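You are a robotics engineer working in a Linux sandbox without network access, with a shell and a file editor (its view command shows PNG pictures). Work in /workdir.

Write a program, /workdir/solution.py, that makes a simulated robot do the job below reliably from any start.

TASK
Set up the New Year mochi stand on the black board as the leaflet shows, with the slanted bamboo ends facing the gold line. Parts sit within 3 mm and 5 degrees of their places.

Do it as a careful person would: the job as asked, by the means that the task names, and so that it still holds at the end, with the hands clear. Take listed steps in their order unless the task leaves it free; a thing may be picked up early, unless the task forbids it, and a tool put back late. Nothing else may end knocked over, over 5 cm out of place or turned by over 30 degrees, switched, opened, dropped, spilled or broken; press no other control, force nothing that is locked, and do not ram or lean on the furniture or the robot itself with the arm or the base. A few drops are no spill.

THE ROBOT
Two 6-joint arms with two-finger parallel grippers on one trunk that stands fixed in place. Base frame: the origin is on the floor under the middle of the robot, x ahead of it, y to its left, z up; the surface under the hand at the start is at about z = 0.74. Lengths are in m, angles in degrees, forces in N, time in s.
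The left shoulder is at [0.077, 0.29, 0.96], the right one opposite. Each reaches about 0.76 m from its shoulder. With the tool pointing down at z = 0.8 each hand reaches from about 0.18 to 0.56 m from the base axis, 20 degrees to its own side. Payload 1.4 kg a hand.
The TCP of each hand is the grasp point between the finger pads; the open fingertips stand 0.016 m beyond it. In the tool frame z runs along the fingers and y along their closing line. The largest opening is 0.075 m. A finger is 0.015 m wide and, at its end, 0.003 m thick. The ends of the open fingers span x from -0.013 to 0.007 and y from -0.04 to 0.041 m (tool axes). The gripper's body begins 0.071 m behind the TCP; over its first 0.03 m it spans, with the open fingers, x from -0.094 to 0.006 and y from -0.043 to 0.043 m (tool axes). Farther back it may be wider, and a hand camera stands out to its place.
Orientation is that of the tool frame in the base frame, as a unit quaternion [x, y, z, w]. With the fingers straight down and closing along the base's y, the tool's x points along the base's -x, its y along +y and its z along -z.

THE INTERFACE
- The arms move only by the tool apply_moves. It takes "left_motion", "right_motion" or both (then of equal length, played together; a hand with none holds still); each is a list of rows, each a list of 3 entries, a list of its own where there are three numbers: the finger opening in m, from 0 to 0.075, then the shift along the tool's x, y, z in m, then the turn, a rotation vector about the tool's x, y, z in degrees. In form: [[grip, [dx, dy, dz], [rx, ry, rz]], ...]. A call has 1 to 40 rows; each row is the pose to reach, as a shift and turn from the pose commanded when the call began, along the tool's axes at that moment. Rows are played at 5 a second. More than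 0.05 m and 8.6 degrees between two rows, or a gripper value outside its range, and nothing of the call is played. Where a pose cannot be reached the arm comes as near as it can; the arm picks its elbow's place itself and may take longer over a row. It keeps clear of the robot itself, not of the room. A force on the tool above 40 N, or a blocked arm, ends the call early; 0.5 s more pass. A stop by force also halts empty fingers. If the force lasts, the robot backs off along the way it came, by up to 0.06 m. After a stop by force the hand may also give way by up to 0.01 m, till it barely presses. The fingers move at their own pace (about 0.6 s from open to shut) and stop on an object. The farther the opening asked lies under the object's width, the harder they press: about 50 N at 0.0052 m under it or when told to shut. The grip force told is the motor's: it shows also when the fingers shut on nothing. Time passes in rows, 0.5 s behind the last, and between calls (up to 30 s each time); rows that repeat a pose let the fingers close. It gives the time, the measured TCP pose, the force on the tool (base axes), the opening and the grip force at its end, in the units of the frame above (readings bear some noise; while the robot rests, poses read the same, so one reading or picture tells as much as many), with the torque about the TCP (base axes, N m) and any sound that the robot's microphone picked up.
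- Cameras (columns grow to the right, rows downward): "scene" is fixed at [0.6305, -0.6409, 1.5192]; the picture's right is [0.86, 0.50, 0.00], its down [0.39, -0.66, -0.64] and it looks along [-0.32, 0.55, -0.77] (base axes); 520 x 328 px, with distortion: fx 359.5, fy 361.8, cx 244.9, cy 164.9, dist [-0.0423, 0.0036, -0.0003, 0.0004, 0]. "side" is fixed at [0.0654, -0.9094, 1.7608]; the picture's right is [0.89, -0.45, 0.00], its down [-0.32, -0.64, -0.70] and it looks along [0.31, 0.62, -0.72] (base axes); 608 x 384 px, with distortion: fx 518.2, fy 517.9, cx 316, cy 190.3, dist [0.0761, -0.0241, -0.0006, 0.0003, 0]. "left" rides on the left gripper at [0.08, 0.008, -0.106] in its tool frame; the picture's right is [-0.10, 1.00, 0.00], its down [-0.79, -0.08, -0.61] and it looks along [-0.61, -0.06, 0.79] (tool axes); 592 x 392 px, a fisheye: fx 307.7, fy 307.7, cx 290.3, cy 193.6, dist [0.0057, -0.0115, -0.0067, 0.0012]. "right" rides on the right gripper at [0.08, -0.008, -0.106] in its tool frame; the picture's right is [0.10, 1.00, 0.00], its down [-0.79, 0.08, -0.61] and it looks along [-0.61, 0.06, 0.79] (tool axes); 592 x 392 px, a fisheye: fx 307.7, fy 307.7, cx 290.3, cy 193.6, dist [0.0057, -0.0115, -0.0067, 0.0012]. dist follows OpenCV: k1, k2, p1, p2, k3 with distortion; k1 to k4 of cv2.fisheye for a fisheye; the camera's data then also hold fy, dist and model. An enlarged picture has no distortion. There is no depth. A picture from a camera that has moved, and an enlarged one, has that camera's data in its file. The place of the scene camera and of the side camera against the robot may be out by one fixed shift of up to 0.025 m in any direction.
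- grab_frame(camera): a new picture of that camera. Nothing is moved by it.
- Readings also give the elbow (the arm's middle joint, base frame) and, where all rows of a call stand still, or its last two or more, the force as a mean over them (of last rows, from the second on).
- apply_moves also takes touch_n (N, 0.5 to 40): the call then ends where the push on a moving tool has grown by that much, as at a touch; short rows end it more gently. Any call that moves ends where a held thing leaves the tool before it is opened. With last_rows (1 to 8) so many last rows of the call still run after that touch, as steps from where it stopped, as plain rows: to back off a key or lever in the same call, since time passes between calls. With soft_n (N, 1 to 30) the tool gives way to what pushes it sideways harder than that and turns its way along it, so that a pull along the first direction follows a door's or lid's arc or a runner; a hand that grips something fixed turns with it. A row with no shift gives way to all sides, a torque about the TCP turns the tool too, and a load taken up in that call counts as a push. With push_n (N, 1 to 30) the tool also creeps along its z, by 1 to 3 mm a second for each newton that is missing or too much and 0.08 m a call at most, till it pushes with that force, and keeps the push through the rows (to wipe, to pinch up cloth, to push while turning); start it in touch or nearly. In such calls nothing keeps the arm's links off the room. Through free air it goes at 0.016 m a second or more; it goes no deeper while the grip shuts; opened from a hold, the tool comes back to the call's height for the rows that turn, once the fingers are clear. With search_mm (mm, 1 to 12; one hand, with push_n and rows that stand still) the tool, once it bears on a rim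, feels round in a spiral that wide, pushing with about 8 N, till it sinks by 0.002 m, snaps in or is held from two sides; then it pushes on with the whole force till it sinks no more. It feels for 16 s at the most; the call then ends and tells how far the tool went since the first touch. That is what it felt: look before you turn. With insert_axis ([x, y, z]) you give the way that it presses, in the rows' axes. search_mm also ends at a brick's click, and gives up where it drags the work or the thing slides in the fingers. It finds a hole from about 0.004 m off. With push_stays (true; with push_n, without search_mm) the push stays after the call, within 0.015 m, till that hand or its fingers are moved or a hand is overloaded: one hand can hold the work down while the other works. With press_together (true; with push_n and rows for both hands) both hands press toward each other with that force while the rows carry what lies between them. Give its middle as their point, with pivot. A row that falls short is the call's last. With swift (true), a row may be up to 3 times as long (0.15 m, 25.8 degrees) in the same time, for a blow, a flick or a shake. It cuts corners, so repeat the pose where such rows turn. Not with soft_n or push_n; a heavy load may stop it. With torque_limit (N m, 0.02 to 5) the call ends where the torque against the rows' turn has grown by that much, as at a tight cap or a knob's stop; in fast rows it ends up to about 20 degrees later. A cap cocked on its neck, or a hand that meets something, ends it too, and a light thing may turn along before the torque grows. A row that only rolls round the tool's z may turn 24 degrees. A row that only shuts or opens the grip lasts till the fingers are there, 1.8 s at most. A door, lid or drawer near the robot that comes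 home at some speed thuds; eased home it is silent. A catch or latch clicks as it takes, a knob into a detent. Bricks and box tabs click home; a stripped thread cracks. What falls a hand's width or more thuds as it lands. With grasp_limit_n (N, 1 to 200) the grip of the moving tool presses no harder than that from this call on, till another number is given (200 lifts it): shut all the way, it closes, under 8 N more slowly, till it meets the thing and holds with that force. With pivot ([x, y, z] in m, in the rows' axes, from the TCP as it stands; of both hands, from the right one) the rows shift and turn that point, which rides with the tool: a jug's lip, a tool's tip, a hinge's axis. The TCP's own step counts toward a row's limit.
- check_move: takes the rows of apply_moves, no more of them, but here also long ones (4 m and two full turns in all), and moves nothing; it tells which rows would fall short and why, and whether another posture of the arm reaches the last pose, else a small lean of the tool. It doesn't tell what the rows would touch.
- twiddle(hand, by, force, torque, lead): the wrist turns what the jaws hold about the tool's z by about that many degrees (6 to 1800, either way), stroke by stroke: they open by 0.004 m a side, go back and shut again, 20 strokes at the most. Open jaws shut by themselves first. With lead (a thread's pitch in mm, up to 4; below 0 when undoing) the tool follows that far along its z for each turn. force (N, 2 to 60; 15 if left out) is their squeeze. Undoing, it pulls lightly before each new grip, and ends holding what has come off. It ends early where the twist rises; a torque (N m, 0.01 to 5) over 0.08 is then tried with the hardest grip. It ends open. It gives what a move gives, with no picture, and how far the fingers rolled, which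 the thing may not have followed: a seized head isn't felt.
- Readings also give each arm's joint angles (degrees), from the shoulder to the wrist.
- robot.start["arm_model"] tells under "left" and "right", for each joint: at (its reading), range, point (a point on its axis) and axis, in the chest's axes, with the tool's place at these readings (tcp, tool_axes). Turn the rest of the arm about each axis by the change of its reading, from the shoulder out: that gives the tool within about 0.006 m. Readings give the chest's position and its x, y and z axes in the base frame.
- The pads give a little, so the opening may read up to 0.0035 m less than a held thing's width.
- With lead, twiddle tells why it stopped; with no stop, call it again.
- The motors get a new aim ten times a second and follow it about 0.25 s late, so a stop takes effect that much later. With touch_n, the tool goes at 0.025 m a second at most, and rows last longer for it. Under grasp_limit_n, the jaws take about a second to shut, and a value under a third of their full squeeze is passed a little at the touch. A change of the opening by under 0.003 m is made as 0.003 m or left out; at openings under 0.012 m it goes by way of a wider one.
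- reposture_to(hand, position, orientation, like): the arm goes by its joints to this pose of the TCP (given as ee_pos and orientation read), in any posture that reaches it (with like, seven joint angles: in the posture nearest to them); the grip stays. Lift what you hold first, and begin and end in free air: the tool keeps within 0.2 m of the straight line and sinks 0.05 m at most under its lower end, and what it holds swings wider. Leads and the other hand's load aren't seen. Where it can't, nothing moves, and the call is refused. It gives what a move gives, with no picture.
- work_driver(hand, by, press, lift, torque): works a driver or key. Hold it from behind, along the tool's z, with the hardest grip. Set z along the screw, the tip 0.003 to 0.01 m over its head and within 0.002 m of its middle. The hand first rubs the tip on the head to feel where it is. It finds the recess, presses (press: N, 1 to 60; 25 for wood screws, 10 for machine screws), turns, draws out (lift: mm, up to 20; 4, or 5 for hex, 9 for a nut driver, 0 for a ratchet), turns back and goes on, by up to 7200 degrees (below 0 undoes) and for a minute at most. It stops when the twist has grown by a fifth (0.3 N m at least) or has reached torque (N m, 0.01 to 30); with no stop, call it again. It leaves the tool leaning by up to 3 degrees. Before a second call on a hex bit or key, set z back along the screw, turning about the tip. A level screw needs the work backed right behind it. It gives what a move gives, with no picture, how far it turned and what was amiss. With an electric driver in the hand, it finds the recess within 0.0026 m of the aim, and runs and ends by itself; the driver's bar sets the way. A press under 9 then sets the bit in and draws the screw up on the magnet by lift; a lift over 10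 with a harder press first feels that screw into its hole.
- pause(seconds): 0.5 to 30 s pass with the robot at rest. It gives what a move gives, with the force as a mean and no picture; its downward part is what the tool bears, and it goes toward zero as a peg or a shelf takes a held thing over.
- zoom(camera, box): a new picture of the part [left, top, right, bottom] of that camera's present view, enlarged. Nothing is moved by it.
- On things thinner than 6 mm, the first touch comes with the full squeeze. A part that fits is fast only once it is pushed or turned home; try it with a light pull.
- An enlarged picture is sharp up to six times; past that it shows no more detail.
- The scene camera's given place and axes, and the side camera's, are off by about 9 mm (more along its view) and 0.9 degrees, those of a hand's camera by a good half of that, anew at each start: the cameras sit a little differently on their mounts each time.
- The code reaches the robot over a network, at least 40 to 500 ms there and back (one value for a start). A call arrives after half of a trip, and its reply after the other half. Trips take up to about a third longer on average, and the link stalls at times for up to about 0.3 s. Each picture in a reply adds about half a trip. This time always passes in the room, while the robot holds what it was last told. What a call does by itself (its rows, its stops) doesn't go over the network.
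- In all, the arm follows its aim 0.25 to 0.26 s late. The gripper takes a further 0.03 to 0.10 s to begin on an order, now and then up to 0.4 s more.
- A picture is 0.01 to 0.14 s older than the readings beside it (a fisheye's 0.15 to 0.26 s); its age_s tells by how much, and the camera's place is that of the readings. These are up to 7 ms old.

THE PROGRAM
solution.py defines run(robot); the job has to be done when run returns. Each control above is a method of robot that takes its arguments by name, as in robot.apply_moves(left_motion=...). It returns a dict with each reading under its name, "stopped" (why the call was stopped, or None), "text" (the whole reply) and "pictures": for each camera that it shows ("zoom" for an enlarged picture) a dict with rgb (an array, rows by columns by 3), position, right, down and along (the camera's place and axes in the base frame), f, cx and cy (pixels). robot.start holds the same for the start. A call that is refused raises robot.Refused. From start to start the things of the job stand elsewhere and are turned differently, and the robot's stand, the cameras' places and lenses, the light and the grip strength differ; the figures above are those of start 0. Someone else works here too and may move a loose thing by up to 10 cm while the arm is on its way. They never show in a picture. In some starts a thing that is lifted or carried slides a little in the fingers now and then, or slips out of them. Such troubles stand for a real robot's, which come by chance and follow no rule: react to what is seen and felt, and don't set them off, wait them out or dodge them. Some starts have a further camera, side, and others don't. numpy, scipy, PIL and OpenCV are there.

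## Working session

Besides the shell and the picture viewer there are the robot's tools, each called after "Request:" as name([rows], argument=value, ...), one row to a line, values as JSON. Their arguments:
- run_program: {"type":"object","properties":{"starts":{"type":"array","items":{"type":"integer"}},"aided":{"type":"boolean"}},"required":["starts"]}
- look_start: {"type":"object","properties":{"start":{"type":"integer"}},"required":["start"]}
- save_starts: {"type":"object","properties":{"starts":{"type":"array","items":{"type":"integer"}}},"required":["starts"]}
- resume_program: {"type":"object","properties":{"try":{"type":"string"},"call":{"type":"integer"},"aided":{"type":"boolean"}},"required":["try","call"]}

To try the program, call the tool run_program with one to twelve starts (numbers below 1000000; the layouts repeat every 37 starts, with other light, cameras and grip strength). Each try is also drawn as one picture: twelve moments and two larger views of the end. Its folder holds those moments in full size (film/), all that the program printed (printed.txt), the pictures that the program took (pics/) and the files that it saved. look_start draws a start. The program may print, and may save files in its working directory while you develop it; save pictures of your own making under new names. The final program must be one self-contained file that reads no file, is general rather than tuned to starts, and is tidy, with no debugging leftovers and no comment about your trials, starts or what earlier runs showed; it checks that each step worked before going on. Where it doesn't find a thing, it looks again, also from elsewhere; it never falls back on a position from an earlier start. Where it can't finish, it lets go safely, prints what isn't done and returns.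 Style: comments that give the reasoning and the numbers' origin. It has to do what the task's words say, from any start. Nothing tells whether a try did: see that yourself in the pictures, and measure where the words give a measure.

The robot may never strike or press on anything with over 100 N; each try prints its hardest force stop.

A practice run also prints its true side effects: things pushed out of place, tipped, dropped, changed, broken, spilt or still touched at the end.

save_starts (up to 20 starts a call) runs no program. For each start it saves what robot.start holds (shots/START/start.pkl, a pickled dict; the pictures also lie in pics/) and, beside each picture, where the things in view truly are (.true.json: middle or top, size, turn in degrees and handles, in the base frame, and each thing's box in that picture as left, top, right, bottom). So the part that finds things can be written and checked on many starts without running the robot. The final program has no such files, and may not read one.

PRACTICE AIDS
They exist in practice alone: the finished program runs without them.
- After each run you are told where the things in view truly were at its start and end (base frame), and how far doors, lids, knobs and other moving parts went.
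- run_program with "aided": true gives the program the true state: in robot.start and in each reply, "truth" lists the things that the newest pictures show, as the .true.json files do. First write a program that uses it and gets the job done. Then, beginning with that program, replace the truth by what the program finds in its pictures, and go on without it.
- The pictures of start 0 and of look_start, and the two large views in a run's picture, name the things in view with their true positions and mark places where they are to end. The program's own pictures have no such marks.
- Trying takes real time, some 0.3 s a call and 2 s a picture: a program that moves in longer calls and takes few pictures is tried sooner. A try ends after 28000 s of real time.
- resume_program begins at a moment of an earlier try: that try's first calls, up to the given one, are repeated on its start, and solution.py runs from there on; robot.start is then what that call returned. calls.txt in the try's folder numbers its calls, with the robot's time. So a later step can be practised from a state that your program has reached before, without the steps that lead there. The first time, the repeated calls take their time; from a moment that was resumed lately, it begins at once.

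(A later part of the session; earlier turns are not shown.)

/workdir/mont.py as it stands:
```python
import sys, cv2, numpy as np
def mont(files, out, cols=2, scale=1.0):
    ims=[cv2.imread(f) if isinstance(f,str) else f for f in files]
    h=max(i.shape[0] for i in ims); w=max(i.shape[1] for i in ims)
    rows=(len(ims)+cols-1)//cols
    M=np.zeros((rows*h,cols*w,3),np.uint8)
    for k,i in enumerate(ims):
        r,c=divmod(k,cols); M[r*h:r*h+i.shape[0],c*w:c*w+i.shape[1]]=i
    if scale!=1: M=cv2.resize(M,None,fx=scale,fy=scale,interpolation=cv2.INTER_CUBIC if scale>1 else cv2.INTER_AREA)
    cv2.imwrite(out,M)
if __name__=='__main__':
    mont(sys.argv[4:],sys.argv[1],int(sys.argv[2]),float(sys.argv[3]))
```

Request:
run_program(starts=[1,3,4,5,6,7,8,11,13,14,16,19], aided=true)

```text
start 1: the program ran to its end; ended at 58 s after 28 calls; force stops 0; side effects: none; picture: runs/009_start1/film.png
truly, at the start (base frame, m): wooden pedestal middle [0.379, 0.03, 0.764], turned 28.0 degrees; offering dish middle [0.535, 0.331, 0.753], turned 95.0 degrees; large round mochi middle [0.506, -0.322, 0.751], turned -127.0 degrees; small round mochi middle [0.472, -0.138, 0.749], turned -167.0 degrees; little orange middle [0.35, 0.127, 0.752], turned 64.0 degrees; paper fan middle [0.583, -0.207, 0.827], turned -90.0 degrees; bamboo posy middle [0.408, 0.388, 0.791], turned 28.0 degrees; bamboo posy middle [0.377, -0.094, 0.791], turned -167.0 degrees; teacup lid middle [0.37, -0.59, 0.755], turned 90.0 degrees; lacquer board middle [0.508, 0.055, 0.756], turned -90.0 degrees; blue teacup middle [0.34, -0.7, 0.773], turned 90.0 degrees; wooden saucer middle [0.47, -0.68, 0.748], turned 90.0 degrees; stone holder middle [0.584, -0.207, 0.757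], turned -90.0 degrees
truly, at the end (base frame, m): wooden pedestal middle [0.379, 0.03, 0.764], turned 28.0 degrees; offering dish middle [0.535, 0.331, 0.753], turned 95.0 degrees; large round mochi middle [0.506, -0.322, 0.751], turned -127.0 degrees; small round mochi middle [0.472, -0.138, 0.749], turned -167.0 degrees; little orange middle [0.35, 0.127, 0.752], turned 64.0 degrees; paper fan middle [0.583, -0.207, 0.827], turned -90.0 degrees; bamboo posy middle [0.408, 0.388, 0.791], turned 28.0 degrees; bamboo posy middle [0.377, -0.094, 0.791], turned -167.0 degrees; lacquer board middle [0.508, 0.055, 0.756], turned -90.0 degrees; stone holder middle [0.584, -0.207, 0.757], turned -90.0 degrees; mochi stand leaflet middle [0.766, 0.029, 0.873], turned -92.0 degrees
44.11655179857318
every row is in reach
every row is in reach

start 3: the program ran to its end; ended at 61 s after 28 calls; force stops 0; side effects: none; picture: runs/009_start3/film.png
truly, at the start (base frame, m): wooden pedestal middle [0.399, 0.427, 0.764], turned 128.0 degrees; offering dish middle [0.565, 0.303, 0.753], turned -111.0 degrees; large round mochi middle [0.35, -0.227, 0.751], turned 178.0 degrees; small round mochi middle [0.606, -0.316, 0.749], turned 107.0 degrees; little orange middle [0.314, 0.037, 0.752], turned -41.0 degrees; paper fan middle [0.493, -0.302, 0.827], turned -117.0 degrees; bamboo posy middle [0.389, 0.219, 0.791], turned -6.0 degrees; bamboo posy middle [0.316, -0.107, 0.791], turned 9.0 degrees; lacquer board middle [0.458, 0.005, 0.756], turned -90.0 degrees; stone holder middle [0.494, -0.303, 0.757], turned -117.0 degrees; wooden pusher middle [0.442, 0.615, 0.768], turned 90.0 degrees; thumb nut middle [0.352, 0.635, 0.749], turned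 90.0 degrees
truly, at the end (base frame, m): wooden pedestal middle [0.399, 0.427, 0.764], turned 128.0 degrees; offering dish middle [0.565, 0.303, 0.753], turned -111.0 degrees; large round mochi middle [0.35, -0.227, 0.751], turned 178.0 degrees; small round mochi middle [0.606, -0.316, 0.749], turned 107.0 degrees; little orange middle [0.314, 0.037, 0.752], turned -41.0 degrees; paper fan middle [0.493, -0.302, 0.827], turned -117.0 degrees; bamboo posy middle [0.389, 0.219, 0.791], turned -6.0 degrees; bamboo posy middle [0.316, -0.107, 0.791], turned 9.0 degrees; lacquer board middle [0.458, 0.005, 0.756], turned -90.0 degrees; stone holder middle [0.494, -0.303, 0.757], turned -117.0 degrees; mochi stand leaflet middle [0.735, -0.004, 0.873], turned -89.0 degrees
44.11655179857318
every row is in reach
every row is in reach

start 4: the program ran to its end; ended at 65 s after 28 calls; force stops 0; side effects: none; picture: runs/009_start4/film.png
truly, at the start (base frame, m): wooden pedestal middle [0.339, 0.121, 0.764], turned 131.0 degrees; offering dish middle [0.563, 0.184, 0.753], turned 42.0 degrees; large round mochi middle [0.378, -0.321, 0.751], turned -11.0 degrees; small round mochi middle [0.317, -0.033, 0.749], turned -17.0 degrees; little orange middle [0.487, -0.447, 0.752], turned -113.0 degrees; paper fan middle [0.486, -0.358, 0.827], turned -55.0 degrees; bamboo posy middle [0.436, 0.199, 0.791], turned 154.0 degrees; bamboo posy middle [0.36, -0.456, 0.791], turned -20.0 degrees; stone holder middle [0.487, -0.357, 0.757], turned -55.0 degrees; lacquer board middle [0.458, -0.095, 0.756], turned -90.0 degrees; mochi stand leaflet middle [0.717, -0.127, 0.873], turned -95.0 degrees
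truly, at the end (base frame, m): wooden pedestal middle [0.339, 0.121, 0.764], turned 131.0 degrees; offering dish middle [0.563, 0.184, 0.753], turned 42.0 degrees; large round mochi middle [0.378, -0.321, 0.751], turned -11.0 degrees; small round mochi middle [0.317, -0.033, 0.749], turned -17.0 degrees; little orange middle [0.487, -0.447, 0.752], turned -113.0 degrees; paper fan middle [0.486, -0.358, 0.827], turned -55.0 degrees; bamboo posy middle [0.436, 0.199, 0.791], turned 154.0 degrees; bamboo posy middle [0.36, -0.456, 0.791], turned -20.0 degrees; lacquer board middle [0.458, -0.095, 0.756], turned -90.0 degrees; mochi stand leaflet middle [0.717, -0.127, 0.873], turned -95.0 degrees; stone holder middle [0.487, -0.357, 0.757], turned -55.0 degrees
44.11655179857318
every row is in reach
every row is in reach

start 5: the program ran to its end; ended at 63 s after 28 calls; force stops 0; side effects: none; picture: runs/009_start5/film.png
truly, at the start (base frame, m): wooden pedestal middle [0.417, 0.002, 0.764], turned 52.0 degrees; offering dish middle [0.597, 0.229, 0.753], turned 51.0 degrees; large round mochi middle [0.454, -0.361, 0.751], turned 30.0 degrees; small round mochi middle [0.562, -0.477, 0.749], turned -130.0 degrees; little orange middle [0.459, -0.281, 0.752], turned 52.0 degrees; paper fan middle [0.696, -0.369, 0.827], turned -104.0 degrees; bamboo posy middle [0.482, 0.144, 0.791], turned -139.0 degrees; bamboo posy middle [0.598, -0.304, 0.791], turned 64.0 degrees; thumb nut middle [0.452, 0.535, 0.749], turned 90.0 degrees; lacquer board middle [0.558, -0.095, 0.756], turned -90.0 degrees; wooden pusher middle [0.542, 0.515, 0.768], turned 90.0 degrees; thumb nut middle [0.452, 0.615, 0.749], turned 90.0 degrees; wooden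 pusher middle [0.542, 0.6, 0.768], turned 90.0 degrees; wooden pusher middle [0.622, 0.565, 0.768], turned 90.0 degrees; stone holder middle [0.698, -0.369, 0.757], turned -104.0 degrees
truly, at the end (base frame, m): wooden pedestal middle [0.417, 0.002, 0.764], turned 52.0 degrees; offering dish middle [0.597, 0.229, 0.753], turned 51.0 degrees; large round mochi middle [0.454, -0.361, 0.751], turned 30.0 degrees; small round mochi middle [0.562, -0.477, 0.749], turned -130.0 degrees; little orange middle [0.459, -0.281, 0.752], turned 52.0 degrees; paper fan middle [0.696, -0.369, 0.827], turned -104.0 degrees; bamboo posy middle [0.482, 0.144, 0.791], turned -139.0 degrees; bamboo posy middle [0.598, -0.304, 0.791], turned 64.0 degrees; lacquer board middle [0.558, -0.095, 0.756], turned -90.0 degrees
44.11630488017269
every row is in reach
every row is in reach

start 6: the program ran to its end; ended at 60 s after 28 calls; force stops 0; side effects: none; picture: runs/009_start6/film.png
truly, at the start (base frame, m): wooden pedestal middle [0.661, 0.287, 0.764], turned 32.0 degrees; offering dish middle [0.501, 0.283, 0.753], turned -164.0 degrees; large round mochi middle [0.44, -0.165, 0.751], turned 65.0 degrees; small round mochi middle [0.388, -0.258, 0.749], turned -166.0 degrees; little orange middle [0.513, -0.262, 0.752], turned -115.0 degrees; paper fan middle [0.583, -0.213, 0.827], turned -91.0 degrees; bamboo posy middle [0.347, 0.165, 0.791], turned 78.0 degrees; bamboo posy middle [0.385, -0.036, 0.791], turned -135.0 degrees; lacquer board middle [0.508, 0.055, 0.756], turned -90.0 degrees; stone holder middle [0.584, -0.213, 0.757], turned -91.0 degrees
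truly, at the end (base frame, m): wooden pedestal middle [0.661, 0.287, 0.764], turned 32.0 degrees; offering dish middle [0.501, 0.283, 0.753], turned -164.0 degrees; large round mochi middle [0.44, -0.165, 0.751], turned 65.0 degrees; small round mochi middle [0.388, -0.258, 0.749], turned -166.0 degrees; little orange middle [0.513, -0.262, 0.752], turned -115.0 degrees; paper fan middle [0.583, -0.213, 0.827], turned -91.0 degrees; bamboo posy middle [0.347, 0.165, 0.791], turned 78.0 degrees; bamboo posy middle [0.385, -0.036, 0.791], turned -135.0 degrees; lacquer board middle [0.508, 0.055, 0.756], turned -90.0 degrees; stone holder middle [0.584, -0.213, 0.757], turned -91.0 degrees; mochi stand leaflet middle [0.746, 0.013, 0.873], turned -96.0 degrees
44.11655179857318
every row is in reach
every row is in reach

start 7: the program ran to its end; ended at 70 s after 28 calls; force stops 0; side effects: none; picture: runs/009_start7/film.png
truly, at the start (base frame, m): wooden pedestal middle [0.448, 0.345, 0.764], turned -73.0 degrees; offering dish middle [0.338, 0.34, 0.753], turned -81.0 degrees; large round mochi middle [0.412, -0.438, 0.751], turned 53.0 degrees; small round mochi middle [0.325, -0.284, 0.749], turned -18.0 degrees; little orange middle [0.338, -0.167, 0.752], turned 81.0 degrees; paper fan middle [0.547, -0.241, 0.827], turned -110.0 degrees; bamboo posy middle [0.316, 0.003, 0.791], turned 118.0 degrees; bamboo posy middle [0.342, -0.071, 0.791], turned -13.0 degrees; lacquer board middle [0.458, -0.045, 0.756], turned -90.0 degrees; stone holder middle [0.548, -0.241, 0.757], turned -110.0 degrees; mochi stand leaflet middle [0.673, 0.043, 0.873], turned -82.0 degrees
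truly, at the end (base frame, m): wooden pedestal middle [0.448, 0.345, 0.764], turned -73.0 degrees; offering dish middle [0.338, 0.34, 0.753], turned -81.0 degrees; large round mochi middle [0.412, -0.438, 0.751], turned 53.0 degrees; small round mochi middle [0.325, -0.284, 0.749], turned -18.0 degrees; little orange middle [0.338, -0.167, 0.752], turned 81.0 degrees; paper fan middle [0.547, -0.241, 0.827], turned -110.0 degrees; bamboo posy middle [0.316, 0.003, 0.791], turned 118.0 degrees; bamboo posy middle [0.342, -0.071, 0.791], turned -13.0 degrees; lacquer board middle [0.458, -0.045, 0.756], turned -90.0 degrees; stone holder middle [0.548, -0.241, 0.757], turned -110.0 degrees; mochi stand leaflet middle [0.673, 0.043, 0.873], turned -82.0 degrees
44.11679872465901
every row is in reach
every row is in reach

start 8: the program ran to its end; ended at 64 s after 28 calls; force stops 0; side effects: none; picture: runs/009_start8/film.png
truly, at the start (base frame, m): wooden pedestal middle [0.319, 0.114, 0.764], turned -100.0 degrees; offering dish middle [0.408, 0.253, 0.753], turned -31.0 degrees; large round mochi middle [0.575, -0.459, 0.751], turned 112.0 degrees; small round mochi middle [0.353, -0.506, 0.749], turned -24.0 degrees; little orange middle [0.419, -0.272, 0.752], turned -72.0 degrees; paper fan middle [0.491, -0.342, 0.827], turned -108.0 degrees; bamboo posy middle [0.567, 0.289, 0.791], turned 54.0 degrees; bamboo posy middle [0.334, -0.288, 0.791], turned 126.0 degrees; stone holder middle [0.493, -0.342, 0.757], turned -108.0 degrees; lacquer board middle [0.458, -0.095, 0.756], turned -90.0 degrees; mochi stand leaflet middle [0.722, -0.059, 0.873], turned -92.0 degrees
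truly, at the end (base frame, m): wooden pedestal middle [0.319, 0.114, 0.764], turned -100.0 degrees; offering dish middle [0.408, 0.253, 0.753], turned -31.0 degrees; large round mochi middle [0.575, -0.459, 0.751], turned 112.0 degrees; small round mochi middle [0.353, -0.506, 0.749], turned -24.0 degrees; little orange middle [0.419, -0.272, 0.752], turned -72.0 degrees; paper fan middle [0.491, -0.342, 0.827], turned -108.0 degrees; bamboo posy middle [0.567, 0.289, 0.791], turned 54.0 degrees; bamboo posy middle [0.334, -0.288, 0.791], turned 126.0 degrees; lacquer board middle [0.458, -0.095, 0.756], turned -90.0 degrees; mochi stand leaflet middle [0.722, -0.059, 0.873], turned -92.0 degrees; stone holder middle [0.493, -0.342, 0.757], turned -108.0 degrees
44.11642833841229
every row is in reach
every row is in reach

start 11: the program ran to its end; ended at 65 s after 28 calls; force stops 0; side effects: none; picture: runs/009_start11/film.png
truly, at the start (base frame, m): wooden pedestal middle [0.371, 0.409, 0.764], turned -151.0 degrees; offering dish middle [0.452, 0.243, 0.753], turned -99.0 degrees; large round mochi middle [0.449, -0.217, 0.751], turned -18.0 degrees; small round mochi middle [0.533, -0.242, 0.749], turned 176.0 degrees; little orange middle [0.475, -0.37, 0.752], turned -43.0 degrees; paper fan middle [0.638, -0.27, 0.827], turned -95.0 degrees; bamboo posy middle [0.369, 0.022, 0.791], turned -75.0 degrees; bamboo posy middle [0.546, -0.368, 0.791], turned 27.0 degrees; teacup lid middle [0.37, -0.64, 0.755], turned 90.0 degrees; blue teacup middle [0.34, -0.75, 0.773], turned 90.0 degrees; lacquer board middle [0.508, 0.005, 0.756], turned -90.0 degrees; wooden saucer middle [0.47, -0.73, 0.748], turned 90.0 degrees;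 mochi stand leaflet middle [0.709, 0.115, 0.873], turned -87.0 degrees
truly, at the end (base frame, m): wooden pedestal middle [0.371, 0.409, 0.764], turned -151.0 degrees; offering dish middle [0.452, 0.243, 0.753], turned -99.0 degrees; large round mochi middle [0.449, -0.217, 0.751], turned -18.0 degrees; small round mochi middle [0.533, -0.242, 0.749], turned 176.0 degrees; little orange middle [0.475, -0.37, 0.752], turned -43.0 degrees; paper fan middle [0.638, -0.27, 0.827], turned -95.0 degrees; bamboo posy middle [0.369, 0.022, 0.791], turned -75.0 degrees; bamboo posy middle [0.546, -0.368, 0.791], turned 27.0 degrees; lacquer board middle [0.508, 0.005, 0.756], turned -90.0 degrees; mochi stand leaflet middle [0.709, 0.115, 0.873], turned -87.0 degrees; stone holder middle [0.639, -0.271, 0.757], turned -95.0 degrees
44.11655179857318
every row is in reach
every row is in reach

start 13: the program ran to its end; ended at 57 s after 28 calls; force stops 0; side effects: none; picture: runs/009_start13/film.png
truly, at the start (base frame, m): wooden pedestal middle [0.316, 0.277, 0.764], turned 127.0 degrees; offering dish middle [0.45, 0.198, 0.753], turned 125.0 degrees; large round mochi middle [0.301, -0.304, 0.751], turned 75.0 degrees; small round mochi middle [0.32, -0.409, 0.749], turned -70.0 degrees; little orange middle [0.333, -0.037, 0.752], turned 16.0 degrees; paper fan middle [0.603, -0.324, 0.827], turned -57.0 degrees; bamboo posy middle [0.3, 0.15, 0.791], turned 113.0 degrees; bamboo posy middle [0.52, -0.295, 0.791], turned 55.0 degrees; lacquer board middle [0.458, -0.045, 0.756], turned -90.0 degrees; teacup lid middle [0.32, -0.69, 0.755], turned 90.0 degrees; mochi stand leaflet middle [0.663, 0.006, 0.873], turned -92.0 degrees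; blue teacup middle [0.29, -0.8, 0.773], turned 90.0 degrees; wooden saucer middle [0.42, -0.78, 0.748], turned 90.0 degrees; stone holder middle [0.604, -0.323, 0.757], turned -57.0 degrees
truly, at the end (base frame, m): wooden pedestal middle [0.316, 0.277, 0.764], turned 127.0 degrees; offering dish middle [0.45, 0.198, 0.753], turned 125.0 degrees; large round mochi middle [0.301, -0.304, 0.751], turned 75.0 degrees; small round mochi middle [0.32, -0.409, 0.749], turned -70.0 degrees; little orange middle [0.333, -0.037, 0.752], turned 16.0 degrees; paper fan middle [0.603, -0.324, 0.827], turned -57.0 degrees; bamboo posy middle [0.3, 0.15, 0.791], turned 113.0 degrees; bamboo posy middle [0.52, -0.295, 0.791], turned 55.0 degrees; lacquer board middle [0.458, -0.045, 0.756], turned -90.0 degrees; mochi stand leaflet middle [0.663, 0.006, 0.873], turned -92.0 degrees; stone holder middle [0.604, -0.323, 0.757], turned -57.0 degrees
44.11655179857318
every row is in reach
every row is in reach

start 14: the program ran to its end; ended at 63 s after 28 calls; force stops 0; side effects: none; picture: runs/009_start14/film.png
truly, at the start (base frame, m): wooden pedestal middle [0.32, -0.099, 0.764], turned -131.0 degrees; offering dish middle [0.381, 0.203, 0.753], turned 87.0 degrees; large round mochi middle [0.541, -0.426, 0.751], turned 168.0 degrees; small round mochi middle [0.349, -0.289, 0.749], turned 140.0 degrees; little orange middle [0.345, -0.472, 0.752], turned -72.0 degrees; paper fan middle [0.551, -0.333, 0.827], turned -119.0 degrees; bamboo posy middle [0.32, 0.04, 0.791], turned 99.0 degrees; bamboo posy middle [0.462, -0.276, 0.791], turned 84.0 degrees; lacquer board middle [0.458, -0.045, 0.756], turned -90.0 degrees; stone holder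 middle [0.553, -0.334, 0.757], turned -119.0 degrees; mochi stand leaflet middle [0.687, -0.038, 0.873], turned -100.0 degrees; teacup lid middle [0.32, -0.69, 0.755], turned 90.0 degrees
truly, at the end (base frame, m): wooden pedestal middle [0.32, -0.099, 0.764], turned -131.0 degrees; offering dish middle [0.381, 0.203, 0.753], turned 87.0 degrees; large round mochi middle [0.541, -0.426, 0.751], turned 168.0 degrees; small round mochi middle [0.349, -0.289, 0.749], turned 140.0 degrees; little orange middle [0.345, -0.472, 0.752], turned -72.0 degrees; paper fan middle [0.551, -0.333, 0.827], turned -119.0 degrees; bamboo posy middle [0.32, 0.04, 0.791], turned 99.0 degrees; bamboo posy middle [0.462, -0.276, 0.791], turned 84.0 degrees; lacquer board middle [0.458, -0.045, 0.756], turned -90.0 degrees; mochi stand leaflet middle [0.687, -0.038, 0.873], turned -100.0 degrees; stone holder middle [0.553, -0.334, 0.757], turned -119.0 degrees
44.11679872465901
every row is in reach
every row is in reach

start 16: the program ran to its end; ended at 57 s after 28 calls; force stops 0; side effects: none; picture: runs/009_start16/film.png
truly, at the start (base frame, m): wooden pedestal middle [0.544, 0.346, 0.764], turned 9.0 degrees; offering dish middle [0.512, 0.191, 0.753], turned 0.0 degrees; large round mochi middle [0.659, -0.239, 0.751], turned -22.0 degrees; small round mochi middle [0.417, -0.443, 0.749], turned -168.0 degrees; little orange middle [0.334, -0.06, 0.752], turned 74.0 degrees; paper fan middle [0.448, -0.237, 0.827], turned -99.0 degrees; bamboo posy middle [0.385, 0.179, 0.791], turned 142.0 degrees; bamboo posy middle [0.531, -0.297, 0.791], turned -178.0 degrees; lacquer board middle [0.458, -0.045, 0.756], turned -90.0 degrees; teacup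 lid middle [0.32, -0.69, 0.755], turned 90.0 degrees; stone holder middle [0.45, -0.237, 0.757], turned -99.0 degrees; blue teacup middle [0.29, -0.8, 0.773], turned 90.0 degrees; mochi stand leaflet middle [0.704, 0.033, 0.873], turned -88.0 degrees
truly, at the end (base frame, m): wooden pedestal middle [0.544, 0.346, 0.764], turned 9.0 degrees; offering dish middle [0.512, 0.191, 0.753], turned 0.0 degrees; large round mochi middle [0.659, -0.239, 0.751], turned -22.0 degrees; small round mochi middle [0.417, -0.443, 0.749], turned -168.0 degrees; little orange middle [0.334, -0.06, 0.752], turned 74.0 degrees; paper fan middle [0.448, -0.237, 0.827], turned -99.0 degrees; bamboo posy middle [0.385, 0.179, 0.791], turned 142.0 degrees; bamboo posy middle [0.531, -0.297, 0.791], turned -178.0 degrees; lacquer board middle [0.458, -0.045, 0.756], turned -90.0 degrees; stone holder middle [0.45, -0.237, 0.757], turned -99.0 degrees; mochi stand leaflet middle [0.704, 0.033, 0.873], turned -88.0 degrees
44.11642833841229
every row is in reach
every row is in reach

start 19: the program ran to its end; ended at 71 s after 28 calls; force stops 0; side effects: none; picture: runs/009_start19/film.png
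truly, at the start (base frame, m): wooden pedestal middle [0.327, 0.243, 0.764], turned 4.0 degrees; offering dish middle [0.606, 0.38, 0.753], turned 158.0 degrees; large round mochi middle [0.322, 0.14, 0.751], turned -56.0 degrees; small round mochi middle [0.338, -0.137, 0.749], turned -169.0 degrees; little orange middle [0.32, 0.043, 0.752], turned 102.0 degrees; paper fan middle [0.51, -0.204, 0.827], turned -89.0 degrees; bamboo posy middle [0.362, 0.338, 0.791], turned -89.0 degrees; bamboo posy middle [0.406, -0.073, 0.791], turned 74.0 degrees; lacquer board middle [0.458, 0.105, 0.756], turned -90.0 degrees; stone holder middle [0.512, -0.204, 0.757], turned -89.0 degrees; mochi stand leaflet middle [0.686, 0.025, 0.873], turned -91.0 degrees
truly, at the end (base frame, m): wooden pedestal middle [0.327, 0.243, 0.764], turned 4.0 degrees; offering dish middle [0.606, 0.38, 0.753], turned 158.0 degrees; large round mochi middle [0.322, 0.14, 0.751], turned -56.0 degrees; small round mochi middle [0.338, -0.137, 0.749], turned -169.0 degrees; little orange middle [0.32, 0.043, 0.752], turned 102.0 degrees; paper fan middle [0.51, -0.204, 0.827], turned -89.0 degrees; bamboo posy middle [0.362, 0.338, 0.791], turned -89.0 degrees; bamboo posy middle [0.406, -0.073, 0.791], turned 74.0 degrees; lacquer board middle [0.458, 0.105, 0.756], turned -90.0 degrees; stone holder middle [0.512, -0.204, 0.757], turned -89.0 degrees; mochi stand leaflet middle [0.686, 0.025, 0.873], turned -91.0 degrees
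44.11667526065541
every row is in reach
every row is in reach
```

```bash
cd /workdir; python3 -c "
from mont import mont
import glob
f=lambda n:[p for p in sorted(glob.glob('runs/009_start%d/pics/*.png'%n)) if '000_' not in p]
mont(f(5)+f(13),'tmp/a.png',4,0.82)"
```

```text
(no output)
```

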